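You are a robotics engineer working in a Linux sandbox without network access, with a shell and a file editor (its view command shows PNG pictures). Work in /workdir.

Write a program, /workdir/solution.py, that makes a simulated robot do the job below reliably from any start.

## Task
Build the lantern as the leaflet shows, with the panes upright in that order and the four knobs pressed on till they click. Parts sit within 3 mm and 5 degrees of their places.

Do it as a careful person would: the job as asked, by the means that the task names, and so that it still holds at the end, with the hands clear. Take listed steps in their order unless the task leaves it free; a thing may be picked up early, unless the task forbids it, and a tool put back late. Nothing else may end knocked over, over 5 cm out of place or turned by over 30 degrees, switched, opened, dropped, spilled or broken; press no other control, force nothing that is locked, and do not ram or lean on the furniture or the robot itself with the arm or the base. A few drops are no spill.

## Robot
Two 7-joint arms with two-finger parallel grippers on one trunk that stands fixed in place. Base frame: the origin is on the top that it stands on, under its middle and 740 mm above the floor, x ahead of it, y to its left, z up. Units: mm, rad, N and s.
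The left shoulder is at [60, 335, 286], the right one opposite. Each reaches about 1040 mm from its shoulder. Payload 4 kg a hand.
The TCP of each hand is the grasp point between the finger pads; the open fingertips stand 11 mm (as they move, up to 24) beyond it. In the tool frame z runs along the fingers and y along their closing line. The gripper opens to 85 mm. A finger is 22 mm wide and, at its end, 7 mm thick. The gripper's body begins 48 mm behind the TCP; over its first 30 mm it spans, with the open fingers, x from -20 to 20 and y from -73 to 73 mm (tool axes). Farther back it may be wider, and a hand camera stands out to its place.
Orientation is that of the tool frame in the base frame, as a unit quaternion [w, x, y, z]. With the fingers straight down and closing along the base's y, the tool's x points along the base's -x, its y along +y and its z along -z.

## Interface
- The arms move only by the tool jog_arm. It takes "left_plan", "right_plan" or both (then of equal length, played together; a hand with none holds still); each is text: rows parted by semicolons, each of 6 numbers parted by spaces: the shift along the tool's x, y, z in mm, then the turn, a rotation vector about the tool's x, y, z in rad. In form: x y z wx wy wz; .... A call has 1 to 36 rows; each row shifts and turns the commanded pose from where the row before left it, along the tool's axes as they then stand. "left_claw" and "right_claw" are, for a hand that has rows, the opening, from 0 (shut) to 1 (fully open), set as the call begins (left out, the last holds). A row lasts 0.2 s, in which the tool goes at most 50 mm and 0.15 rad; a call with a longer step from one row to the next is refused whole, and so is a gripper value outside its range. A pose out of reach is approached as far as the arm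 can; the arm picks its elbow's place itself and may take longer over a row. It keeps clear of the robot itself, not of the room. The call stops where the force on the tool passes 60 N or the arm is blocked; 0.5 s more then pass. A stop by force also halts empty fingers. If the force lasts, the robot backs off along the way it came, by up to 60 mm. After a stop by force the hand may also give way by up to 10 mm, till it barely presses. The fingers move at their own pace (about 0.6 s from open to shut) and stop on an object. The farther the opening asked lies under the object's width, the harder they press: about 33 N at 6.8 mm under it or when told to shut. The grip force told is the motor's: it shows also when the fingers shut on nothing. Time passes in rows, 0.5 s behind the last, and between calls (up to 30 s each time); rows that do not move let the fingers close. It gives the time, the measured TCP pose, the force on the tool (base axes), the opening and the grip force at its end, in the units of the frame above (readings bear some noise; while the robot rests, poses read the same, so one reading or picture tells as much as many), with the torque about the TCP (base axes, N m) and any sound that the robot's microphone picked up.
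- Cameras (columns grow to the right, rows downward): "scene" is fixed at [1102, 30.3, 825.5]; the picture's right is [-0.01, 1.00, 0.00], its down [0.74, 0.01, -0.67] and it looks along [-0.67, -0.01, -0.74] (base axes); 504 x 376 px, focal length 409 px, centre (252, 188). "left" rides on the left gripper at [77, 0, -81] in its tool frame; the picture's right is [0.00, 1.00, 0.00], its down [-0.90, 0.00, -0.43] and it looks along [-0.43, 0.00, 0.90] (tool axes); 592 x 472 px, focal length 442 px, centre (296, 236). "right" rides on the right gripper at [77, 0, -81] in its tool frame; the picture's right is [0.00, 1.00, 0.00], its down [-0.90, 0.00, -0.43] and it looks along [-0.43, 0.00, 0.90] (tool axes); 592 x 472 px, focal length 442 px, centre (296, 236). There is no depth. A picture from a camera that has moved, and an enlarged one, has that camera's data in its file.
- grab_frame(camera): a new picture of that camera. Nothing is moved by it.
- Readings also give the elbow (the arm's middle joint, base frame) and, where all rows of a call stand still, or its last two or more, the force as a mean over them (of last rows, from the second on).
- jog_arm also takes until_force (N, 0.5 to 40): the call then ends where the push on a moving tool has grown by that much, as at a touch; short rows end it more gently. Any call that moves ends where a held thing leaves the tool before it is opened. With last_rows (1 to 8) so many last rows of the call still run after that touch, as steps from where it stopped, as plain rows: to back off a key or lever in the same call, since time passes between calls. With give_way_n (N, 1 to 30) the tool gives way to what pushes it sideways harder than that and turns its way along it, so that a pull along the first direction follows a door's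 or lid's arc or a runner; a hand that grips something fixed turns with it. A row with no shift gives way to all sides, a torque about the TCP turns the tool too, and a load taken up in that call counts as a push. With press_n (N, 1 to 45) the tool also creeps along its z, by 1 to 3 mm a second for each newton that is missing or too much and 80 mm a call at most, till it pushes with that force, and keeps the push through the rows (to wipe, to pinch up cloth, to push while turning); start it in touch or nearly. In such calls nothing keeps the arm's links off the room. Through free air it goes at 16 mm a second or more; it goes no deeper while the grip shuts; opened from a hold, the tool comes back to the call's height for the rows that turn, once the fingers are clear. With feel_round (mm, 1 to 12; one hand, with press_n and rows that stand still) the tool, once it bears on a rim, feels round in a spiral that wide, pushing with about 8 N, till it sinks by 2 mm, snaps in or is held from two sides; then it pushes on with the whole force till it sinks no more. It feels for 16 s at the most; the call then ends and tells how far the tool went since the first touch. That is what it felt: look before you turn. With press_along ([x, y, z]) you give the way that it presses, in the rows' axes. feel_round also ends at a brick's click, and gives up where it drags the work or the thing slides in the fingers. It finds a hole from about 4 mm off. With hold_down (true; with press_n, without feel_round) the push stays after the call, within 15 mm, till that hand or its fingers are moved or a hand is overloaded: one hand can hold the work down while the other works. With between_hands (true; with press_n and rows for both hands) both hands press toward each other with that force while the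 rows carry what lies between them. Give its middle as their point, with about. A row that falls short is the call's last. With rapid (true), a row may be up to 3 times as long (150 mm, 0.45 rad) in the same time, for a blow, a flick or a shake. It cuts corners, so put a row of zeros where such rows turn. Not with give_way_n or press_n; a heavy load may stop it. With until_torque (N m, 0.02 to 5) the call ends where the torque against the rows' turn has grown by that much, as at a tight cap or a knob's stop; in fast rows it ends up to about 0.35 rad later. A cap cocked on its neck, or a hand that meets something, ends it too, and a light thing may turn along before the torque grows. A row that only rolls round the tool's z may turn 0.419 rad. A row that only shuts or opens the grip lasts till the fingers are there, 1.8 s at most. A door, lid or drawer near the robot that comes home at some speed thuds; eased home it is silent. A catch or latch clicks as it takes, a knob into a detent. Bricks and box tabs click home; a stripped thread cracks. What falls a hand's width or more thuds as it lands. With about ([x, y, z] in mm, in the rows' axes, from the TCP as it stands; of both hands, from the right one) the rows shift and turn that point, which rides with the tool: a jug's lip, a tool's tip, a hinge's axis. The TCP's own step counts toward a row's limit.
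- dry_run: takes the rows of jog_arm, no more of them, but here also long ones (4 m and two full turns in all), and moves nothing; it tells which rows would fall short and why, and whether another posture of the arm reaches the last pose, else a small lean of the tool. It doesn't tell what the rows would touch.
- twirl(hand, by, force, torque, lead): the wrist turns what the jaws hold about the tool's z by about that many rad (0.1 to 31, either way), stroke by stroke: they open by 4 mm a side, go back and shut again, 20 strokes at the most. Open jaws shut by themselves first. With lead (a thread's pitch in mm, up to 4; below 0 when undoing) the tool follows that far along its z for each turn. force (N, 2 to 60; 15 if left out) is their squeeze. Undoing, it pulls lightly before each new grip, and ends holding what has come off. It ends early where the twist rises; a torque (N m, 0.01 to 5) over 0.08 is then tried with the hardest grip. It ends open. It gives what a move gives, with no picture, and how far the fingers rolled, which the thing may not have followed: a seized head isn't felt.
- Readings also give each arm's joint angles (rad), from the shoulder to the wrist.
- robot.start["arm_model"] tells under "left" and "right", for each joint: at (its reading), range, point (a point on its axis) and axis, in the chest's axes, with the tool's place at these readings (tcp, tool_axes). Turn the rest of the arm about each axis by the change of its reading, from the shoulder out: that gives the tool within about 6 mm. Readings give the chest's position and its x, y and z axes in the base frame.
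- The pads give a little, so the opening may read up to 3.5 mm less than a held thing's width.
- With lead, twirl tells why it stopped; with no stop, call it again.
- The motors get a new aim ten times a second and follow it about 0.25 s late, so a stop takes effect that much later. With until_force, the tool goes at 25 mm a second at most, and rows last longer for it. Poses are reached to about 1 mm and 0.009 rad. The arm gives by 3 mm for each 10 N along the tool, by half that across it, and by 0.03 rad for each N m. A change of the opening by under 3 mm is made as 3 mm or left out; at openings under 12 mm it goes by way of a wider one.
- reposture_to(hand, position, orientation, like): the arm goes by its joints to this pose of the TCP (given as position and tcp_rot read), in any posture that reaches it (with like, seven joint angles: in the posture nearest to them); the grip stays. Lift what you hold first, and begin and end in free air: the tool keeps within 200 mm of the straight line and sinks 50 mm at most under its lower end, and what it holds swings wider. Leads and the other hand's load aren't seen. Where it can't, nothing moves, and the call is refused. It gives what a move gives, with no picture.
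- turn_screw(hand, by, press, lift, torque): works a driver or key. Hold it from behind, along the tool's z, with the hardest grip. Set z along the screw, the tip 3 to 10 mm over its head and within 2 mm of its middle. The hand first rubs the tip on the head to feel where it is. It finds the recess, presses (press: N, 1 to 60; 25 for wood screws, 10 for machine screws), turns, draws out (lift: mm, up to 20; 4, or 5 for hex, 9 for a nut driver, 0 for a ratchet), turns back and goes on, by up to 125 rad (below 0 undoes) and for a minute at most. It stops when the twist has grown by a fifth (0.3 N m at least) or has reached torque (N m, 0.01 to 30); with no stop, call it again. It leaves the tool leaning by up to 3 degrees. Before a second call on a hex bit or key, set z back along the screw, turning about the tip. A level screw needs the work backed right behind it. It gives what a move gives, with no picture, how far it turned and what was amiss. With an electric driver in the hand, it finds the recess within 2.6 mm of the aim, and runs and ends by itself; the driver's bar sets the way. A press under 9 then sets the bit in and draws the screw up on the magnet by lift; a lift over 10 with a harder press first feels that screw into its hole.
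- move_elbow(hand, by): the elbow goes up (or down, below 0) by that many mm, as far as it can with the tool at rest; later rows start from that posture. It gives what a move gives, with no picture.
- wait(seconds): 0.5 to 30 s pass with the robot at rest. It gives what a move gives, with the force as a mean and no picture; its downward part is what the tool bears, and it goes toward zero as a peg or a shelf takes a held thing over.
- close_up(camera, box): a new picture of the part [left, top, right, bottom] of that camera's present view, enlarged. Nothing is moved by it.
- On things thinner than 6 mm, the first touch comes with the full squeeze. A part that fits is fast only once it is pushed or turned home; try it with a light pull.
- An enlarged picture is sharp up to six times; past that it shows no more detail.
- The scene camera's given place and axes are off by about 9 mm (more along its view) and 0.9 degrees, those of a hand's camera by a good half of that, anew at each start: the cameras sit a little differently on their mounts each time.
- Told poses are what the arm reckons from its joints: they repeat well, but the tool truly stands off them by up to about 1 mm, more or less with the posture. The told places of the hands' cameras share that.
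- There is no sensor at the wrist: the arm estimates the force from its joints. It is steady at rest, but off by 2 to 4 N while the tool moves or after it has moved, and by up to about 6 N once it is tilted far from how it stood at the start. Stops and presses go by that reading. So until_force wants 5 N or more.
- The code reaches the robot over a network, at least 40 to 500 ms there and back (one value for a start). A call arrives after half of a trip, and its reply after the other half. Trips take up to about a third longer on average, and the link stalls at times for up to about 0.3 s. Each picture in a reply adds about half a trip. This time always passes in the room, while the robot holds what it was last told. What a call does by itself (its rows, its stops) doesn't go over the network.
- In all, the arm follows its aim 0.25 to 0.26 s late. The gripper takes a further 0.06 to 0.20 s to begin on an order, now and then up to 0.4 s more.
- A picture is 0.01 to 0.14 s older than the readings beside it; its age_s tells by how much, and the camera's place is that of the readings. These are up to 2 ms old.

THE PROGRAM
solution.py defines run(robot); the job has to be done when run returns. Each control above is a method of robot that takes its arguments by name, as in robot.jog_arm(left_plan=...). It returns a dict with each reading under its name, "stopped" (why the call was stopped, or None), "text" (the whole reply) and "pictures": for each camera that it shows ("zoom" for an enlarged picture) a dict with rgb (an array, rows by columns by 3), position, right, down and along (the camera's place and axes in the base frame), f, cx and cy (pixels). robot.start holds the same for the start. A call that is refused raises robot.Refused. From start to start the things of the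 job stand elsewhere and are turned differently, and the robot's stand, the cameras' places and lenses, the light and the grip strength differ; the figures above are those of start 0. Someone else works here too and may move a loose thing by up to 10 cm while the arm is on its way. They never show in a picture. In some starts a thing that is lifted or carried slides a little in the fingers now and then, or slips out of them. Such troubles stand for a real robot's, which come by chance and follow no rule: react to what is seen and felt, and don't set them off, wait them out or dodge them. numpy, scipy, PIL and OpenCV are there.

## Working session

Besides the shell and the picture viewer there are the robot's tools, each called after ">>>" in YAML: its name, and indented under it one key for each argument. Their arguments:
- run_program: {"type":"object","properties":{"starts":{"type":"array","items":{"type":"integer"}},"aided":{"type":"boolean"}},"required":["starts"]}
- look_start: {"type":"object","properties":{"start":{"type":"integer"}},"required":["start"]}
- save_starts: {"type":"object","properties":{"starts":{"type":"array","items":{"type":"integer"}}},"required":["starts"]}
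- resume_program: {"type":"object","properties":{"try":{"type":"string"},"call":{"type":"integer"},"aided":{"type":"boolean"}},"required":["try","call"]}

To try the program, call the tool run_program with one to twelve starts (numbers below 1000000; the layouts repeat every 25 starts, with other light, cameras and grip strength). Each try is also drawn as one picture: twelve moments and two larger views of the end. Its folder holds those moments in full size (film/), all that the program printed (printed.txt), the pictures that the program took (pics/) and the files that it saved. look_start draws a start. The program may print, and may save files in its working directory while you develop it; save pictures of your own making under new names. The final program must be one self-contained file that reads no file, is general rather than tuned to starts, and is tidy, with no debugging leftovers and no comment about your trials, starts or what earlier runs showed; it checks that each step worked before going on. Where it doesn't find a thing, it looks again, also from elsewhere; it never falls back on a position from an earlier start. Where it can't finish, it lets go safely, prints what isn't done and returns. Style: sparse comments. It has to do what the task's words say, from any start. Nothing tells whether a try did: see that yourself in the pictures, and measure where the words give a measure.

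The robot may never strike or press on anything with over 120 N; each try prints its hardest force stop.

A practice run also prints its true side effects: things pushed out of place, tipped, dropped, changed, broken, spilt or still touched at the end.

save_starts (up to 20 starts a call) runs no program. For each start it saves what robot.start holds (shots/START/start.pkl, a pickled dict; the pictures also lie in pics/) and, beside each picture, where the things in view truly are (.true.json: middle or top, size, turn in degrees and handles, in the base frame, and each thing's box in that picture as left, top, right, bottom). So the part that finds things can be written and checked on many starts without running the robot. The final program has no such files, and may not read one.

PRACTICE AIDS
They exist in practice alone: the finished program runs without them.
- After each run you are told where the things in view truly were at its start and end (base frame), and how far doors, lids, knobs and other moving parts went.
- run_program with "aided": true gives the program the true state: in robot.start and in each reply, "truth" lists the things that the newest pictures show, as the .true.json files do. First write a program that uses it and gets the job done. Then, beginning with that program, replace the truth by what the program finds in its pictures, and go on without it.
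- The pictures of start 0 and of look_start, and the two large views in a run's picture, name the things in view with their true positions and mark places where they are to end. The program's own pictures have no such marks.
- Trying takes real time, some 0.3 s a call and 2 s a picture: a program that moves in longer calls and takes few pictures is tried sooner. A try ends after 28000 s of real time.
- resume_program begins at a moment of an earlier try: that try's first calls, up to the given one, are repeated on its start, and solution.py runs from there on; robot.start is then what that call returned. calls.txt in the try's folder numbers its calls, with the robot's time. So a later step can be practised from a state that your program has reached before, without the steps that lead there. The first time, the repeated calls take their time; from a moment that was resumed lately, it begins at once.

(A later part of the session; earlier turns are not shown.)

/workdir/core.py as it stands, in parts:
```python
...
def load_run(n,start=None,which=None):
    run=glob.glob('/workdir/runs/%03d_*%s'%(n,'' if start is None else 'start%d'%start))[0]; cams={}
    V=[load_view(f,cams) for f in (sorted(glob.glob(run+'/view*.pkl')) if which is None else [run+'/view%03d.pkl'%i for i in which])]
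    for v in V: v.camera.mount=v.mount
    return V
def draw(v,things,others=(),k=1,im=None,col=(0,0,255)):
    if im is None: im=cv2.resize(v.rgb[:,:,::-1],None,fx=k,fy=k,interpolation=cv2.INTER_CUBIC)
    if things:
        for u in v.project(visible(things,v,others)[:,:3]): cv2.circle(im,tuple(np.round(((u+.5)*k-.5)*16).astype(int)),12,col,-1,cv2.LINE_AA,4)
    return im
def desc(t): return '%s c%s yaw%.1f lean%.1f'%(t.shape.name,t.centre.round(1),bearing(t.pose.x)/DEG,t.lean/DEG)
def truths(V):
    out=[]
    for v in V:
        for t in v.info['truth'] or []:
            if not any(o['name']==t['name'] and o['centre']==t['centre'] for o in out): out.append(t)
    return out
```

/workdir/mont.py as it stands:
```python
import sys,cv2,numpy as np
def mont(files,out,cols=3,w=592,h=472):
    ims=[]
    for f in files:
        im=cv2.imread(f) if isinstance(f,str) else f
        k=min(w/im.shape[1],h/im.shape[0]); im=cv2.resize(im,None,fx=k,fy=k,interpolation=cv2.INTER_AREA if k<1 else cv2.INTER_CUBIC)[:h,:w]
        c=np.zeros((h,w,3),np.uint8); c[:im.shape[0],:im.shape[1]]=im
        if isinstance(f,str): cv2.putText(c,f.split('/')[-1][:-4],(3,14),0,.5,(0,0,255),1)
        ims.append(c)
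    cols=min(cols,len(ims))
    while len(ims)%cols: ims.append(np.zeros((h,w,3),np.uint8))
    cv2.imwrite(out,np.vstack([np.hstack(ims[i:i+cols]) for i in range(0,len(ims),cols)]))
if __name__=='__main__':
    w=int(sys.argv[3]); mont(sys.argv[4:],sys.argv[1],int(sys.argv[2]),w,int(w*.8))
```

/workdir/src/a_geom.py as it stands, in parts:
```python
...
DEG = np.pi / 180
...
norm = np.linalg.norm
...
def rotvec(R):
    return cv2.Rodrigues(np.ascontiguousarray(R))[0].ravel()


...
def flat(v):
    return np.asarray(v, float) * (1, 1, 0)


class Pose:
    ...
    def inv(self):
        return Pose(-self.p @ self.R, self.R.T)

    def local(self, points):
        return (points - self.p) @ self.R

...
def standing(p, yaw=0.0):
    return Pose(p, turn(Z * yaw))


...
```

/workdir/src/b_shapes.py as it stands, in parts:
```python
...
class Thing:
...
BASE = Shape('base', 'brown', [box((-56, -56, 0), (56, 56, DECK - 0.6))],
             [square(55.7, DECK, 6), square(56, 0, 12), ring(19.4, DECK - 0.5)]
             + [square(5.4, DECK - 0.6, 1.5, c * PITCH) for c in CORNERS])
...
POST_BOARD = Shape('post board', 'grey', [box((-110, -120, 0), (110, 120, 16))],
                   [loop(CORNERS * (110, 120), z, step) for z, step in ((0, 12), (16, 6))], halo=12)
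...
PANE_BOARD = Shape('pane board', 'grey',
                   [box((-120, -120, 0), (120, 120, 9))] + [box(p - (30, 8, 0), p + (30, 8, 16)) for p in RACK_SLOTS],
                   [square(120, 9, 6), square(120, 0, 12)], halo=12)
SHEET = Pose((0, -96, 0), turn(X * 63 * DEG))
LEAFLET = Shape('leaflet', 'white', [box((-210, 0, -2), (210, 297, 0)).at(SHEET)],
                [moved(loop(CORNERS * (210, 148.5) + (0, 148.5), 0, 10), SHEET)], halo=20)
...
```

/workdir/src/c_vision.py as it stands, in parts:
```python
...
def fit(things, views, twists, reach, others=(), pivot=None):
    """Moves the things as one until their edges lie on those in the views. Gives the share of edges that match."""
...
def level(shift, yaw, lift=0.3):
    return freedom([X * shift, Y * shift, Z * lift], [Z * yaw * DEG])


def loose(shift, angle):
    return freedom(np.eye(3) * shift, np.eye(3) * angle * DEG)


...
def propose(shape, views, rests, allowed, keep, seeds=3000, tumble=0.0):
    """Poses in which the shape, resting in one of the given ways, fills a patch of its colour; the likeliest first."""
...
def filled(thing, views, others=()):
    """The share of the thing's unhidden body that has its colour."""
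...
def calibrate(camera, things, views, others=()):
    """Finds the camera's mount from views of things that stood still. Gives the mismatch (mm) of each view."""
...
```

```bash
cd /workdir && cat >> core.py <<'E'
def cal12(s):
    V=load_run(12,s); T=truths(V); t=[t for t in T if 'base' in t['name']][0]
    b=Thing(BASE,standing(flat(t['centre']),t['yaw']*DEG))
    for _ in range(2): calibrate(V[1].camera,[b],V[7:12])
    return V,T,b
E
cat > t.py <<'E'
from core import *
import time
ims=[]
for s in (9,24,6,22,13,17):
    V,T,b=cal12(s)
    print(s,[(t['name'],t['centre'],t['yaw'],t['size']) for t in T if 'leafl' in t['name']])
    ok=lambda p:(p[:,0]>50)&(p[:,0]<1000)&(abs(p[:,1])<500)
    found=[b]
    for sh in (LEAFLET,POST_BOARD,PANE_BOARD):
        t0=time.time()
        C=propose(sh,V[:8],[Pose()],ok,3,seeds=1500)
        for c in C:
            d=desc(c); q=fit([c],V[1:12],level(12,5,2),25); q=fit([c],V[1:12],level(2,1,2),4); print('  ',d,'->',desc(c),round(q,2),round(filled(c,V[:7]),2)); c.q=q
        found.append(max(C,key=lambda c:c.q))
    if s in(24,6): ims+=[draw(V[i],found) for i in (0,2,3,5,6,7)]
mont(ims,'v/a.png',4,480,383)
E
python3 t.py
```

```text
9 [('lantern leaflet', [477.0, 54.0, 133.0], 1.0, [420.0, 193.0, 265.0])]
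   leaflet c[ 48.1 304.3 131.9] yaw-49.1 lean0.0 -> leaflet c[ 48.4 295.5 131.9] yaw-51.2 lean0.0 0.76 0.63
   leaflet c[684.4  93.3 131.9] yaw-54.9 lean0.0 -> leaflet c[693.6  92.4 131.8] yaw-57.7 lean0.0 0.2 0.26
   leaflet c[ 789.8 -395.4  131.9] yaw141.9 lean0.0 -> leaflet c[ 790.1 -387.5  133.1] yaw145.4 lean0.0 0.2 0.16
   post board c[ 242.6 -223.1    8. ] yaw5.2 lean0.0 -> post board c[ 250.8 -212.2    7.1] yaw0.5 lean0.0 0.63 0.75
   post board c[ 799.7 -241.1    8. ] yaw-12.6 lean0.0 -> post board c[ 796.  -234.9   12.1] yaw-16.0 lean0.0 0.28 0.57
   post board c[ 705.2 -255.9    8. ] yaw103.3 lean0.0 -> post board c[ 713.5 -246.3    7.7] yaw98.2 lean0.0 0.16 0.49
   pane board c[ 782.7 -229.3   12.5] yaw120.7 lean0.0 -> pane board c[ 783.1 -246.9   13.2] yaw116.5 lean0.0 0.19 0.62
   pane board c[ 222.5 -245.3   12.5] yaw43.2 lean0.0 -> pane board c[ 212.3 -251.7   13. ] yaw43.0 lean0.0 0.16 0.65
   pane board c[ 338.5 -207.9   12.5] yaw104.0 lean0.0 -> pane board c[ 357.8 -200.7   11.9] yaw106.0 lean0.0 0.17 0.49
24 [('lantern leaflet', [500.0, 50.0, 133.0], 0.0, [420.0, 193.0, 265.0])]
   leaflet c[534.  155.1 131.9] yaw-65.4 lean0.0 -> leaflet c[538.5 167.4 130.7] yaw-70.2 lean0.0 0.15 0.38
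   leaflet c[547.3  10.8 131.9] yaw-144.0 lean0.0 -> leaflet c[557.4   9.3 131.8] yaw-147.3 lean0.0 0.15 0.33
   leaflet c[253.1  -3.2 131.9] yaw160.7 lean0.0 -> leaflet c[245.2  -0.2 131.8] yaw155.2 lean0.0 0.15 0.16
   post board c[ 250.  -216.4    8. ] yaw28.5 lean0.0 -> post board c[ 252.2 -226.3    8.1] yaw19.7 lean0.0 0.15 0.73
   post board c[ 825.1 -188.1    8. ] yaw16.9 lean0.0 -> post board c[ 832.3 -194.7    6.9] yaw8.6 lean0.0 0.29 0.48
   post board c[ 151.3 -240.2    8. ] yaw47.1 lean0.0 -> post board c[ 168.4 -239.1    6.6] yaw42.0 lean0.0 0.14 0.63
   pane board c[ 242.9 -254.9   12.5] yaw52.8 lean0.0 -> pane board c[ 241.3 -247.2   12.7] yaw55.9 lean0.0 0.14 0.71
   pane board c[ 240.9 -197.3   12.5] yaw-115.4 lean0.0 -> pane board c[ 233.6 -183.2   14.3] yaw-111.8 lean0.0 0.16 0.71
   pane board c[ 348.5 -296.8   12.5] yaw-166.8 lean0.0 -> pane board c[ 329.7 -291.1   11.9] yaw-171.9 lean0.0 0.16 0.48
6 [('lantern leaflet', [229.0, 217.0, 133.0], 45.0, [420.0, 193.0, 265.0])]
   leaflet c[ 97.7 165.4 131.9] yaw-14.7 lean0.0 -> leaflet c[ 95.4 166.  132.2] yaw-18.8 lean0.0 0.25 0.7
   leaflet c[210.2 227.6 131.9] yaw-22.1 lean0.0 -> leaflet c[212.5 232.8 130.8] yaw-26.9 lean0.0 0.21 0.64
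   leaflet c[ 92.7 251.8 131.9] yaw52.5 lean0.0 -> leaflet c[105.6 241.8 131.7] yaw50.2 lean0.0 0.29 0.58
   post board c[ 270.7 -138.9    8. ] yaw-144.9 lean0.0 -> post board c[ 266.1 -125.     7.7] yaw-134.5 lean0.0 0.43 0.8
   post board c[654.8 331.5   8. ] yaw108.0 lean0.0 -> post board c[647.6 334.9   9.1] yaw115.0 lean0.0 0.21 0.49
   post board c[189.9  67.6   8. ] yaw-175.5 lean0.0 -> post board c[191.4  72.5   8.2] yaw-177.1 lean0.0 0.18 0.64
   pane board c[ 288.8 -153.4   12.5] yaw-81.7 lean0.0 -> pane board c[ 296.9 -144.4   12.8] yaw-83.0 lean0.0 0.18 0.74
   pane board c[701.5 296.1  12.5] yaw-155.2 lean0.0 -> pane board c[704.4 283.6  12.1] yaw-149.6 lean0.0 0.21 0.6
   pane board c[ 225.5 -133.2   12.5] yaw-17.7 lean0.0 -> pane board c[ 229.7 -131.1   11.5] yaw-16.8 lean0.0 0.21 0.66
22 [('lantern leaflet', [500.0, 50.0, 133.0], 0.0, [420.0, 193.0, 265.0])]
   leaflet c[544.4 -89.8 131.9] yaw-179.8 lean0.0 -> leaflet c[ 540.4 -112.1  130. ] yaw-179.2 lean0.0 0.4 0.05
   leaflet c[643.7  55.6 131.9] yaw103.9 lean0.0 -> leaflet c[652.   55.5 132.9] yaw103.7 lean0.0 0.12 0.4
   leaflet c[740.8 130.7 131.9] yaw-78.9 lean0.0 -> leaflet c[730.2 136.6 131.8] yaw-76.7 lean0.0 0.3 0.24
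   post board c[ 857.2 -225.4    8. ] yaw0.9 lean0.0 -> post board c[ 830.2 -216.     9.9] yaw0.4 lean0.0 0.38 0.57
   post board c[ 770.3 -230.5    8. ] yaw156.6 lean0.0 -> post board c[ 771.8 -223.4    7.6] yaw161.6 lean0.0 0.16 0.61
   post board c[ 823.  -319.2    8. ] yaw-45.3 lean0.0 -> post board c[ 814.8 -317.2    9.2] yaw-42.8 lean0.0 0.13 0.52
   pane board c[ 770.4 -212.2   12.5] yaw-74.7 lean0.0 -> pane board c[ 777.3 -215.2   11.5] yaw-82.5 lean0.0 0.19 0.59
   pane board c[ 247.7 -221.9   12.5] yaw67.6 lean0.0 -> pane board c[ 241.1 -222.7   12.6] yaw64.4 lean0.0 0.18 0.68
   pane board c[ 127.8 -264.    12.5] yaw65.9 lean0.0 -> pane board c[ 137.9 -255.9   13.1] yaw65.7 lean0.0 0.16 0.48
13 [('lantern leaflet', [224.0, 211.0, 133.0], 47.0, [420.0, 193.0, 265.0])]
   leaflet c[275.6 338.4 131.9] yaw-136.3 lean0.0 -> leaflet c[280.9 332.6 131.8] yaw-133.3 lean0.0 0.16 0.61
   leaflet c[154.6 353.8 131.9] yaw-34.6 lean0.0 -> leaflet c[158.5 349.9 132.3] yaw-37.4 lean0.0 0.32 0.68
   leaflet c[748.8 159.3 131.9] yaw-128.5 lean0.0 -> leaflet c[765.4 163.  131.2] yaw-134.8 lean0.0 0.31 0.32
   post board c[ 244.9 -114.2    8. ] yaw141.0 lean0.0 -> post board c[ 255.9 -130.2    5.9] yaw134.9 lean0.0 0.43 0.8
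   post board c[187.6 -71.4   8. ] yaw146.6 lean0.0 -> post board c[187.8 -62.1   5.5] yaw134.9 lean0.0 0.29 0.69
   post board c[644.3 288.4   8. ] yaw79.8 lean0.0 -> post board c[650.1 269.6   6.8] yaw81.1 lean0.0 0.18 0.5
   pane board c[211.7 -84.   12.5] yaw-62.8 lean0.0 -> pane board c[214.1 -83.2  11.4] yaw-52.9 lean0.0 0.14 0.73
   pane board c[169.4 -46.9  12.5] yaw-49.0 lean0.0 -> pane board c[167.  -41.4  15. ] yaw-45.6 lean0.0 0.23 0.58
   pane board c[316.8 -49.8  12.5] yaw171.3 lean0.0 -> pane board c[329.2 -43.4  10.9] yaw174.4 lean0.0 0.15 0.38
17 [('lantern leaflet', [477.0, 53.0, 133.0], 0.0, [420.0, 193.0, 265.0])]
   leaflet c[595.6 162.  131.9] yaw90.1 lean0.0 -> leaflet c[587.6 175.2 131.5] yaw93.2 lean0.0 0.22 0.33
   leaflet c[622.6  42.9 131.9] yaw-43.3 lean0.0 -> leaflet c[628.5  38.9 132.6] yaw-47.0 lean0.0 0.13 0.38
   leaflet c[704.3 -78.4 131.9] yaw138.2 lean0.0 -> leaflet c[690.1 -77.8 131.9] yaw143.6 lean0.0 0.16 0.32
   post board c[ 244.6 -220.8    8. ] yaw91.3 lean0.0 -> post board c[ 240.  -220.3    7.6] yaw90.0 lean0.0 0.52 0.75
   post board c[ 719.4 -257.3    8. ] yaw125.9 lean0.0 -> post board c[ 729.9 -260.9    8.2] yaw117.6 lean0.0 0.17 0.52
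   post board c[ 771.8 -216.1    8. ] yaw-72.9 lean0.0 -> post board c[ 779.7 -212.5   10.2] yaw-73.4 lean0.0 0.17 0.58
   pane board c[ 763.8 -211.5   12.5] yaw133.6 lean0.0 -> pane board c[ 768.7 -215.9   13.2] yaw128.2 lean0.0 0.17 0.64
   pane board c[ 733.1 -222.5   12.5] yaw88.8 lean0.0 -> pane board c[ 738.5 -210.4   12.2] yaw96.6 lean0.0 0.73 0.71
   pane board c[ 211.6 -214.5   12.5] yaw-34.0 lean0.0 -> pane board c[ 207.4 -204.2   12.4] yaw-29.6 lean0.0 0.17 0.64
```

View /workdir/v/a.png

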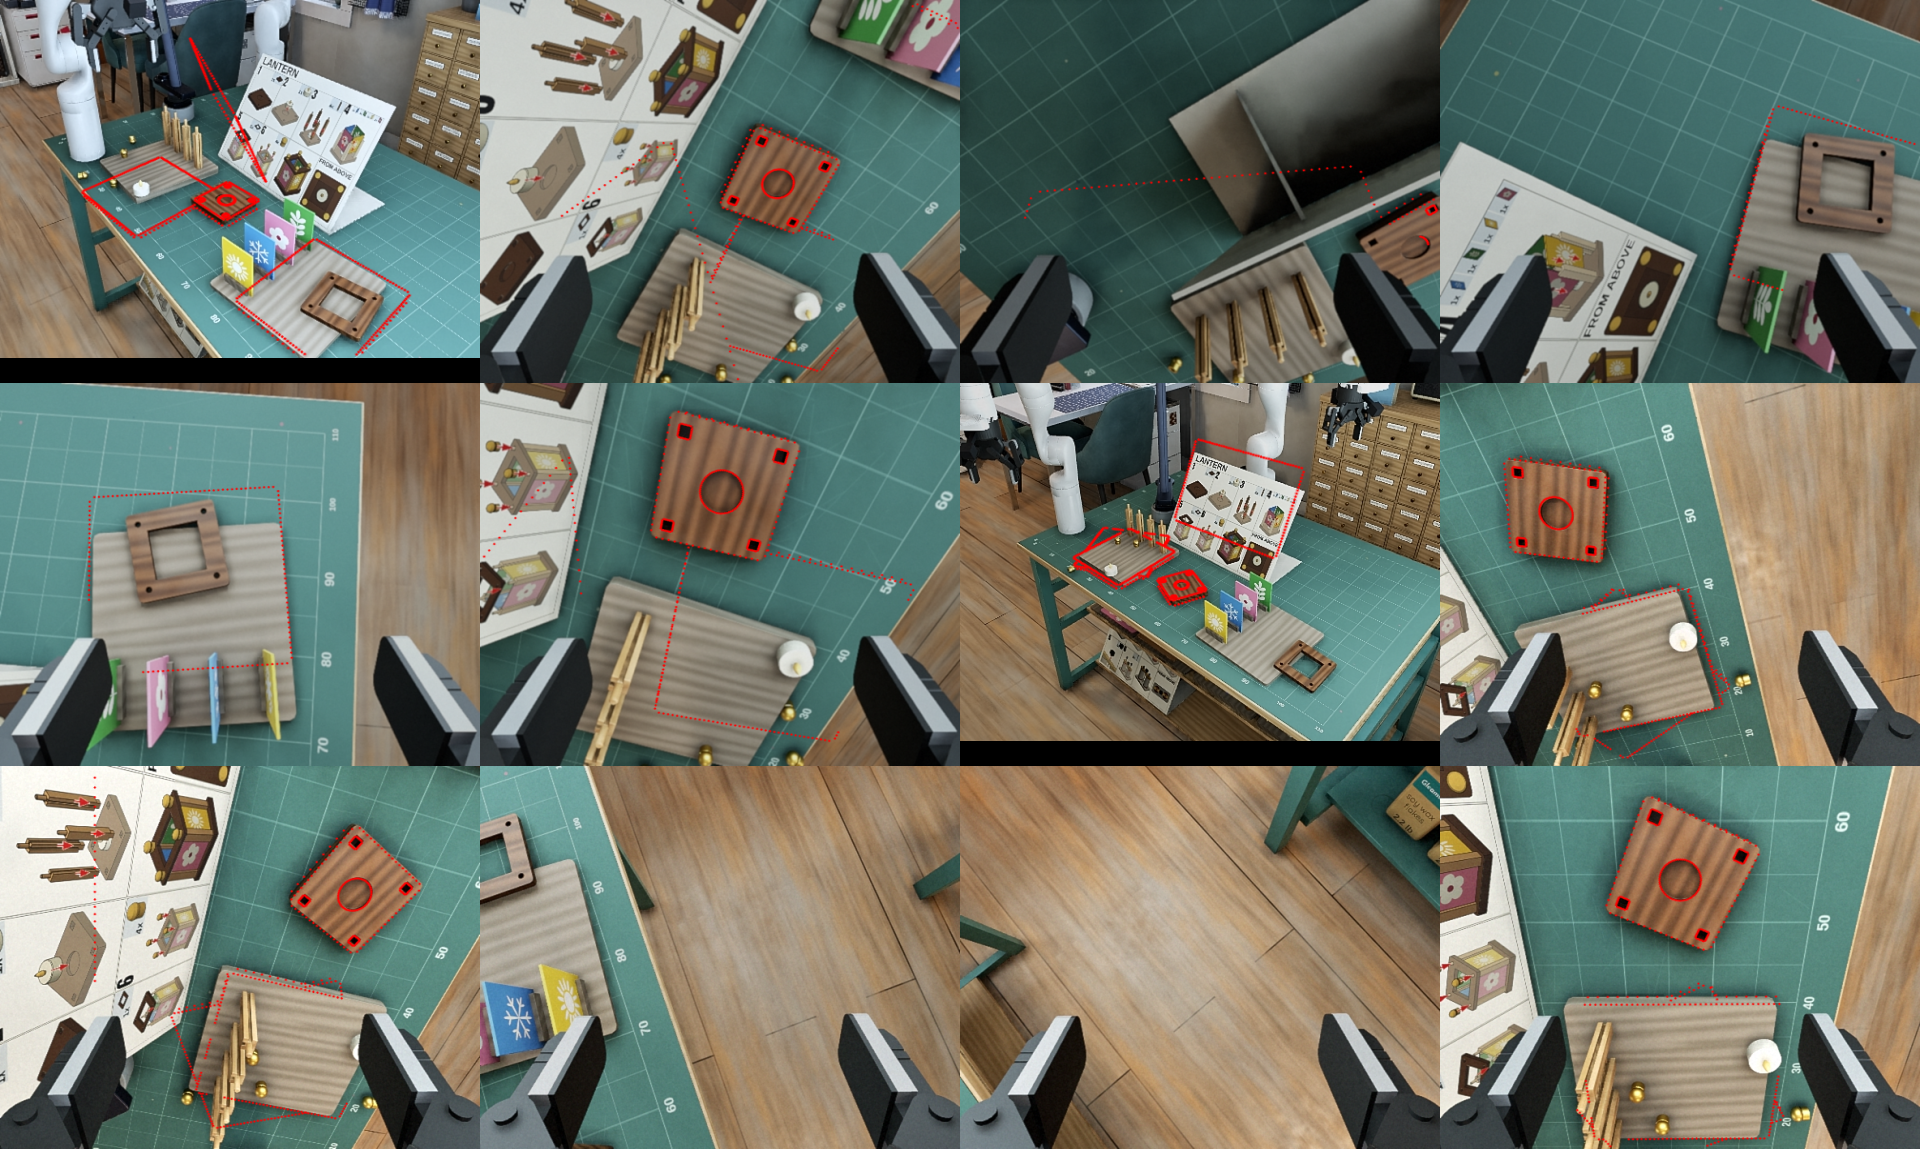

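```bash
cd /workdir && cat > t.py <<'E'
from core import *
# measure leaflet / boards relative to the truth
ims=[]
for s in (9,24,6,22,13,17):
    V,T,b=cal12(s)
    t=[t for t in T if 'leafl' in t['name']][0]
    L=Thing(LEAFLET,standing(flat(t['centre']),t['yaw']*DEG)); p0=L.pose
    fit([L],V[1:12],loose(6,2),15); q=fit([L],V[1:12],loose(2,1),4)
    d=p0.inv()@L.pose; print(s,'leaflet',round(q,2),(d@SHEET).p,rotvec((d@SHEET).R)/DEG)
    P=[t for t in T if 'post' in t['name']]; c=np.mean([t['centre'] for t in P],0)
    pb=Thing(POST_BOARD,standing(flat(c),P[0]['yaw']*DEG)@Pose((0,-75,0))); p0=pb.pose
    fit([pb],V[1:12],level(6,2,2),15); q=fit([pb],V[1:12],level(2,1,1),4)
    d=p0.inv()@pb.pose; print('   postboard',len(P),round(q,2),d.p,rotvec(d.R)/DEG)
    P=[t for t in T if 'pane' in t['name']]; c=np.mean([t['centre'] for t in P],0)
    qb=Thing(PANE_BOARD,standing(flat(c),P[0]['yaw']*DEG)@Pose((75,0,0))); p0=qb.pose
    fit([qb],V[1:12],level(6,2,2),15); q=fit([qb],V[1:12],level(2,1,1),4)
    d=p0.inv()@qb.pose; print('   paneboard',round(q,2),d.p,rotvec(d.R)/DEG,[p0.local(np.array(t['centre'])).round().tolist() for t in P])
    if s in(24,6): ims+=[draw(V[i],[L,pb,qb],k=2) for i in ((2,5,6) if s==24 else (2,3,4))]
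mont(ims,'v/a.png',3,660,526)
E
python3 t.py
```

```text
9 leaflet 0.72 [  2.45 -96.53   5.64] [61.9   0.32  0.67]
   postboard 5 0.63 [ 0.83 12.81 -0.9 ] [0.   0.   0.52]
   paneboard 0.54 [-13.36  -0.82  -1.15] [0.   0.   0.22] [[-90.0, 29.0, 59.0], [-91.0, -87.0, 59.0], [-90.0, 87.0, 59.0], [-90.0, -29.0, 59.0], [-15.0, 0.0, 13.0]]
24 leaflet 0.75 [  0.35 -98.09   5.46] [62.41  0.29  0.54]
   postboard 4 0.54 [ 0.4  -3.47  0.45] [0.   0.   0.34]
   paneboard 0.54 [-14.    -0.91  -1.08] [0.   0.   0.62] [[-90.0, 29.0, 59.0], [-90.0, -87.0, 59.0], [-91.0, 86.0, 59.0], [-90.0, -29.0, 59.0], [-15.0, 1.0, 13.0]]
6 leaflet 0.87 [ -0.33 -99.12   5.39] [60.81  0.    0.27]
   postboard 5 0.58 [-0.77 11.53 -0.77] [0.  0.  0.5]
   paneboard 0.68 [-14.27  -1.74  -1.24] [0.   0.   0.28] [[-90.0, 29.0, 59.0], [-90.0, -87.0, 59.0], [-90.0, 87.0, 59.0], [-90.0, -29.0, 59.0], [-15.0, 1.0, 13.0]]
22 leaflet 0.75 [  2.33 -97.12   5.94] [61.37  0.21  0.55]
   postboard 4 0.47 [-0.34 -3.47 -3.06] [0.  0.  0.7]
   paneboard 0.54 [-13.79   0.18  -0.71] [0.   0.   0.66] [[-91.0, 29.0, 59.0], [-89.0, -87.0, 59.0], [-91.0, 87.0, 59.0], [-89.0, -29.0, 59.0], [-15.0, 2.0, 13.0]]
13 leaflet 0.79 [ -1.5  -97.81   4.15] [60.83  0.21 -0.12]
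   postboard 4 0.63 [-0.55 -1.84 -1.13] [0.   0.   0.09]
   paneboard 0.61 [-14.97  -0.39  -1.72] [0.   0.   0.12] [[-90.0, 29.0, 59.0], [-90.0, -87.0, 59.0], [-90.0, 87.0, 59.0], [-90.0, -29.0, 59.0], [-15.0, 1.0, 13.0]]
17 leaflet 0.88 [  0.67 -96.58   5.47] [59.98  0.11  0.02]
   postboard 5 0.74 [ 0.28 14.8  -0.3 ] [0.   0.   0.03]
   paneboard 0.73 [-14.39   0.79  -0.25] [ 0.    0.   -0.39] [[-90.0, 29.0, 59.0], [-91.0, -87.0, 59.0], [-89.0, 87.0, 59.0], [-90.0, -29.0, 59.0], [-15.0, 0.0, 13.0]]
```

View /workdir/v/a.png

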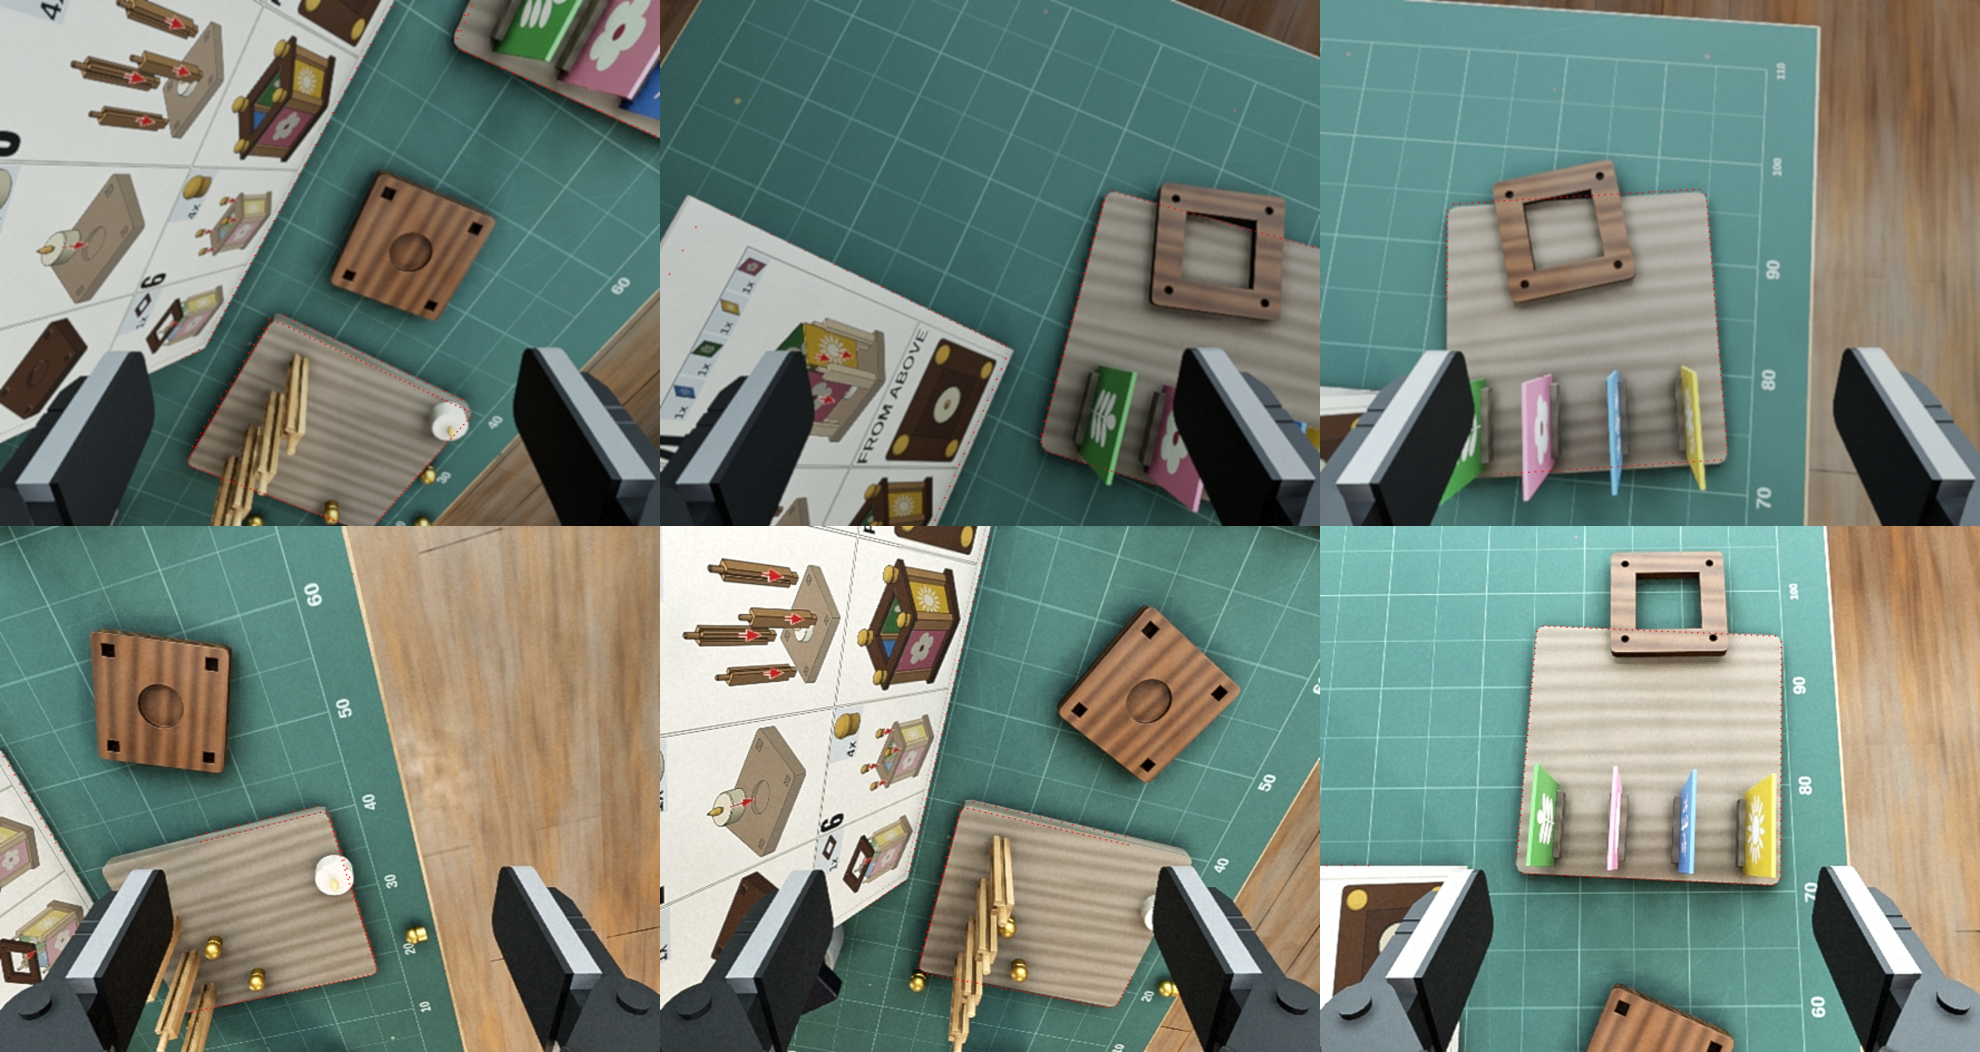

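```bash
cd /workdir && cat > t.py <<'E'
from core import *
for s in (9,24,6,22,13,17):
    V,T,b=cal12(s)
    for _ in range(2): r=calibrate(V[1].camera,[b],V[1:3]+V[7:12])
    m=V[1].camera.mount
    print(s,r,desc(b),[(t['centre'],t['yaw']) for t in T if 'base' in t['name']],m.p,rotvec(m.R)/DEG,V[1].f)
    P=[t for t in T if 'lantern post' in t['name']]
    for t in T:
        if 'lantern' not in t['name'] and not t['name'].endswith('pane') and 'tea' not in t['name']:
            print('   ',t,standing(t['centre'],t['yaw']*DEG).local(np.mean([p['centre'] for p in P],0)))
    for k in (0.98,0.99,1,1.01,1.02):
        f=V[1].f
        for v in V[1:]: v.f=f*k
        for _ in range(2): r=calibrate(V[1].camera,[b],V[1:3]+V[7:12])
        print('      f',k,len(r),norm(r).round(2),end='')
        for v in V[1:]: v.f=f
    print()
E
python3 t.py
```

```text
9 [0.19 0.18 0.08 0.24 0.08 0.12 0.24] base c[ 478.8 -179.9    9.7] yaw-19.8 lean0.0 [([478.0, -180.0, 10.0], -20.0)] [-5.19 -1.73  6.58] [-0.36 -0.53  0.35] 442.3
      f 0.98 7 1.35      f 0.99 7 0.66      f 1 7 0.46      f 1.01 7 1.02      f 1.02 7 1.69
24 [0.17 0.22 0.19 0.38 0.13 0.17 0.41] base c[ 485.  -166.7    9.7] yaw7.0 lean0.0 [([485.0, -166.0, 10.0], 7.0)] [-0.08  1.85  2.46] [-0.32 -0.23  0.48] 442.3
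      f 0.98 7 1.48      f 0.99 7 0.9      f 1 7 0.69      f 1.01 7 1.04      f 1.02 7 1.6
6 [0.08 0.15 0.3  0.12 0.17 0.18 0.06] base c[439.5  54.8   9.7] yaw21.7 lean0.0 [([439.0, 56.0, 10.0], 22.0)] [  0.26   1.24 -11.95] [-0.23 -0.19  0.5 ] 442.3
      f 0.98 7 0.98      f 0.99 7 0.44      f 1 7 0.44      f 1.01 7 2.61      f 1.02 7 1.36
22 [0.22 0.14 0.22 0.18 0.08 0.07 0.17] base c[ 535.1 -174.2    9.7] yaw-12.0 lean0.0 [([534.0, -175.0, 10.0], -12.0)] [3.24 3.05 4.8 ] [-0.4  -0.14  0.44] 442.3
      f 0.98 7 1.29      f 0.99 7 0.63      f 1 7 0.43      f 1.01 7 0.96      f 1.02 7 1.6
13 [0.23 0.4  0.24 0.18 0.28 0.23] base c[391.   59.6   9.7] yaw17.3 lean0.0 [([391.0, 61.0, 10.0], 17.0)] [-0.55  1.93 -5.39] [-0.23 -0.35 -0.11] 442.3
      f 0.98 6 0.76      f 0.99 6 0.62      f 1 6 0.66      f 1.01 6 0.84      f 1.02 6 1.09
17 [0.08 0.06 0.13 0.18 0.12 0.11 0.16] base c[ 522.6 -217.7    9.7] yaw8.5 lean0.0 [([522.0, -218.0, 10.0], 9.0)] [0.67 0.52 7.86] [0.04 0.09 0.27] 442.3
      f 0.98 7 1.58      f 0.99 7 0.86      f 1 7 0.33      f 1.01 7 0.73      f 1.02 7 1.39
```

```bash
cd /workdir && cat > t.py <<'E'
from core import *
for s in (9,6,17):
    V=load_run(12,s); T=truths(V)
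    print({t['name']:t['size'] for t in T})
    P=[t for t in T if t['name']=='lantern post']
    for t in T:
        if 'post' in t['name'] and t not in P: print(t,standing(t['centre'],t['yaw']*DEG).local(np.array([p['centre'] for p in P])))
V=load_run(12,24)
V2=load_run(12,6)
mont([V[11].rgb[340:,200:480,::-1].copy(),V[8].rgb[230:420,:200,::-1].copy(),V[1].rgb[:120,:320,::-1].copy(),V[6].rgb[300:472,100:400,::-1].copy(),V2[4].rgb[190:340,160:440,::-1].copy(),V[8].rgb[110:240,230:370,::-1].copy()],'v/a.png',3,600,400)
E
python3 t.py
```

```text
{'lantern base': [112.0, 112.0, 20.0], 'battery tealight': [37.0, 37.0, 35.0], 'lantern post': [16.0, 16.0, 130.0], 'blossom pane': [75.0, 3.0, 99.0], 'sun pane': [75.0, 3.0, 99.0], 'leaf pane': [75.0, 3.0, 99.0], 'snowflake pane': [75.0, 3.0, 99.0], 'lantern frame': [112.0, 112.0, 10.0], 'lantern knob': [20.0, 20.0, 22.0], 'lantern pane board': [240.0, 240.0, 25.0], 'lantern leaflet': [420.0, 193.0, 265.0], 'lantern post board': [220.0, 240.0, 16.0]}
{'name': 'lantern post board', 'centre': [250.0, -210.0, 8.0], 'size': [220.0, 240.0, 16.0], 'yaw': 0.0, 'tilt': 0, 'foot_top_z': [0.0, 16.0]} [[-78.  75.  61.]
 [-26.  75.  61.]
 [ 26.  75.  61.]
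 [ 78.  75.  61.]]
{'lantern base': [112.0, 112.0, 20.0], 'battery tealight': [37.0, 37.0, 35.0], 'lantern post': [16.0, 16.0, 130.0], 'blossom pane': [75.0, 3.0, 99.0], 'sun pane': [75.0, 3.0, 99.0], 'leaf pane': [75.0, 3.0, 99.0], 'snowflake pane': [75.0, 3.0, 99.0], 'lantern frame': [112.0, 112.0, 10.0], 'lantern knob': [20.0, 20.0, 22.0], 'lantern post board': [220.0, 240.0, 16.0], 'lantern leaflet': [420.0, 193.0, 265.0], 'lantern pane board': [240.0, 240.0, 25.0]}
{'name': 'lantern post board', 'centre': [255.0, -113.0, 8.0], 'size': [220.0, 240.0, 16.0], 'yaw': 45.0, 'tilt': 0, 'foot_top_z': [0.0, 16.0]} [[-78.49  75.66  61.  ]
 [-26.16  75.66  61.  ]
 [ 25.46  74.95  61.  ]
 [ 77.78  74.95  61.  ]]
{'lantern base': [112.0, 112.0, 20.0], 'battery tealight': [37.0, 37.0, 35.0], 'lantern post': [16.0, 16.0, 130.0], 'blossom pane': [75.0, 3.0, 99.0], 'sun pane': [75.0, 3.0, 99.0], 'leaf pane': [75.0, 3.0, 99.0], 'snowflake pane': [75.0, 3.0, 99.0], 'lantern frame': [112.0, 112.0, 10.0], 'lantern knob': [20.0, 20.0, 22.0], 'lantern pane board': [240.0, 240.0, 25.0], 'lantern leaflet': [420.0, 193.0, 265.0], 'lantern post board': [220.0, 240.0, 16.0]}
{'name': 'lantern post board', 'centre': [250.0, -210.0, 8.0], 'size': [220.0, 240.0, 16.0], 'yaw': 0.0, 'tilt': 0, 'foot_top_z': [0.0, 16.0]} [[ 26.  75.  61.]
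 [ 78.  75.  61.]
 [-78.  75.  61.]
 [-26.  75.  61.]]
```

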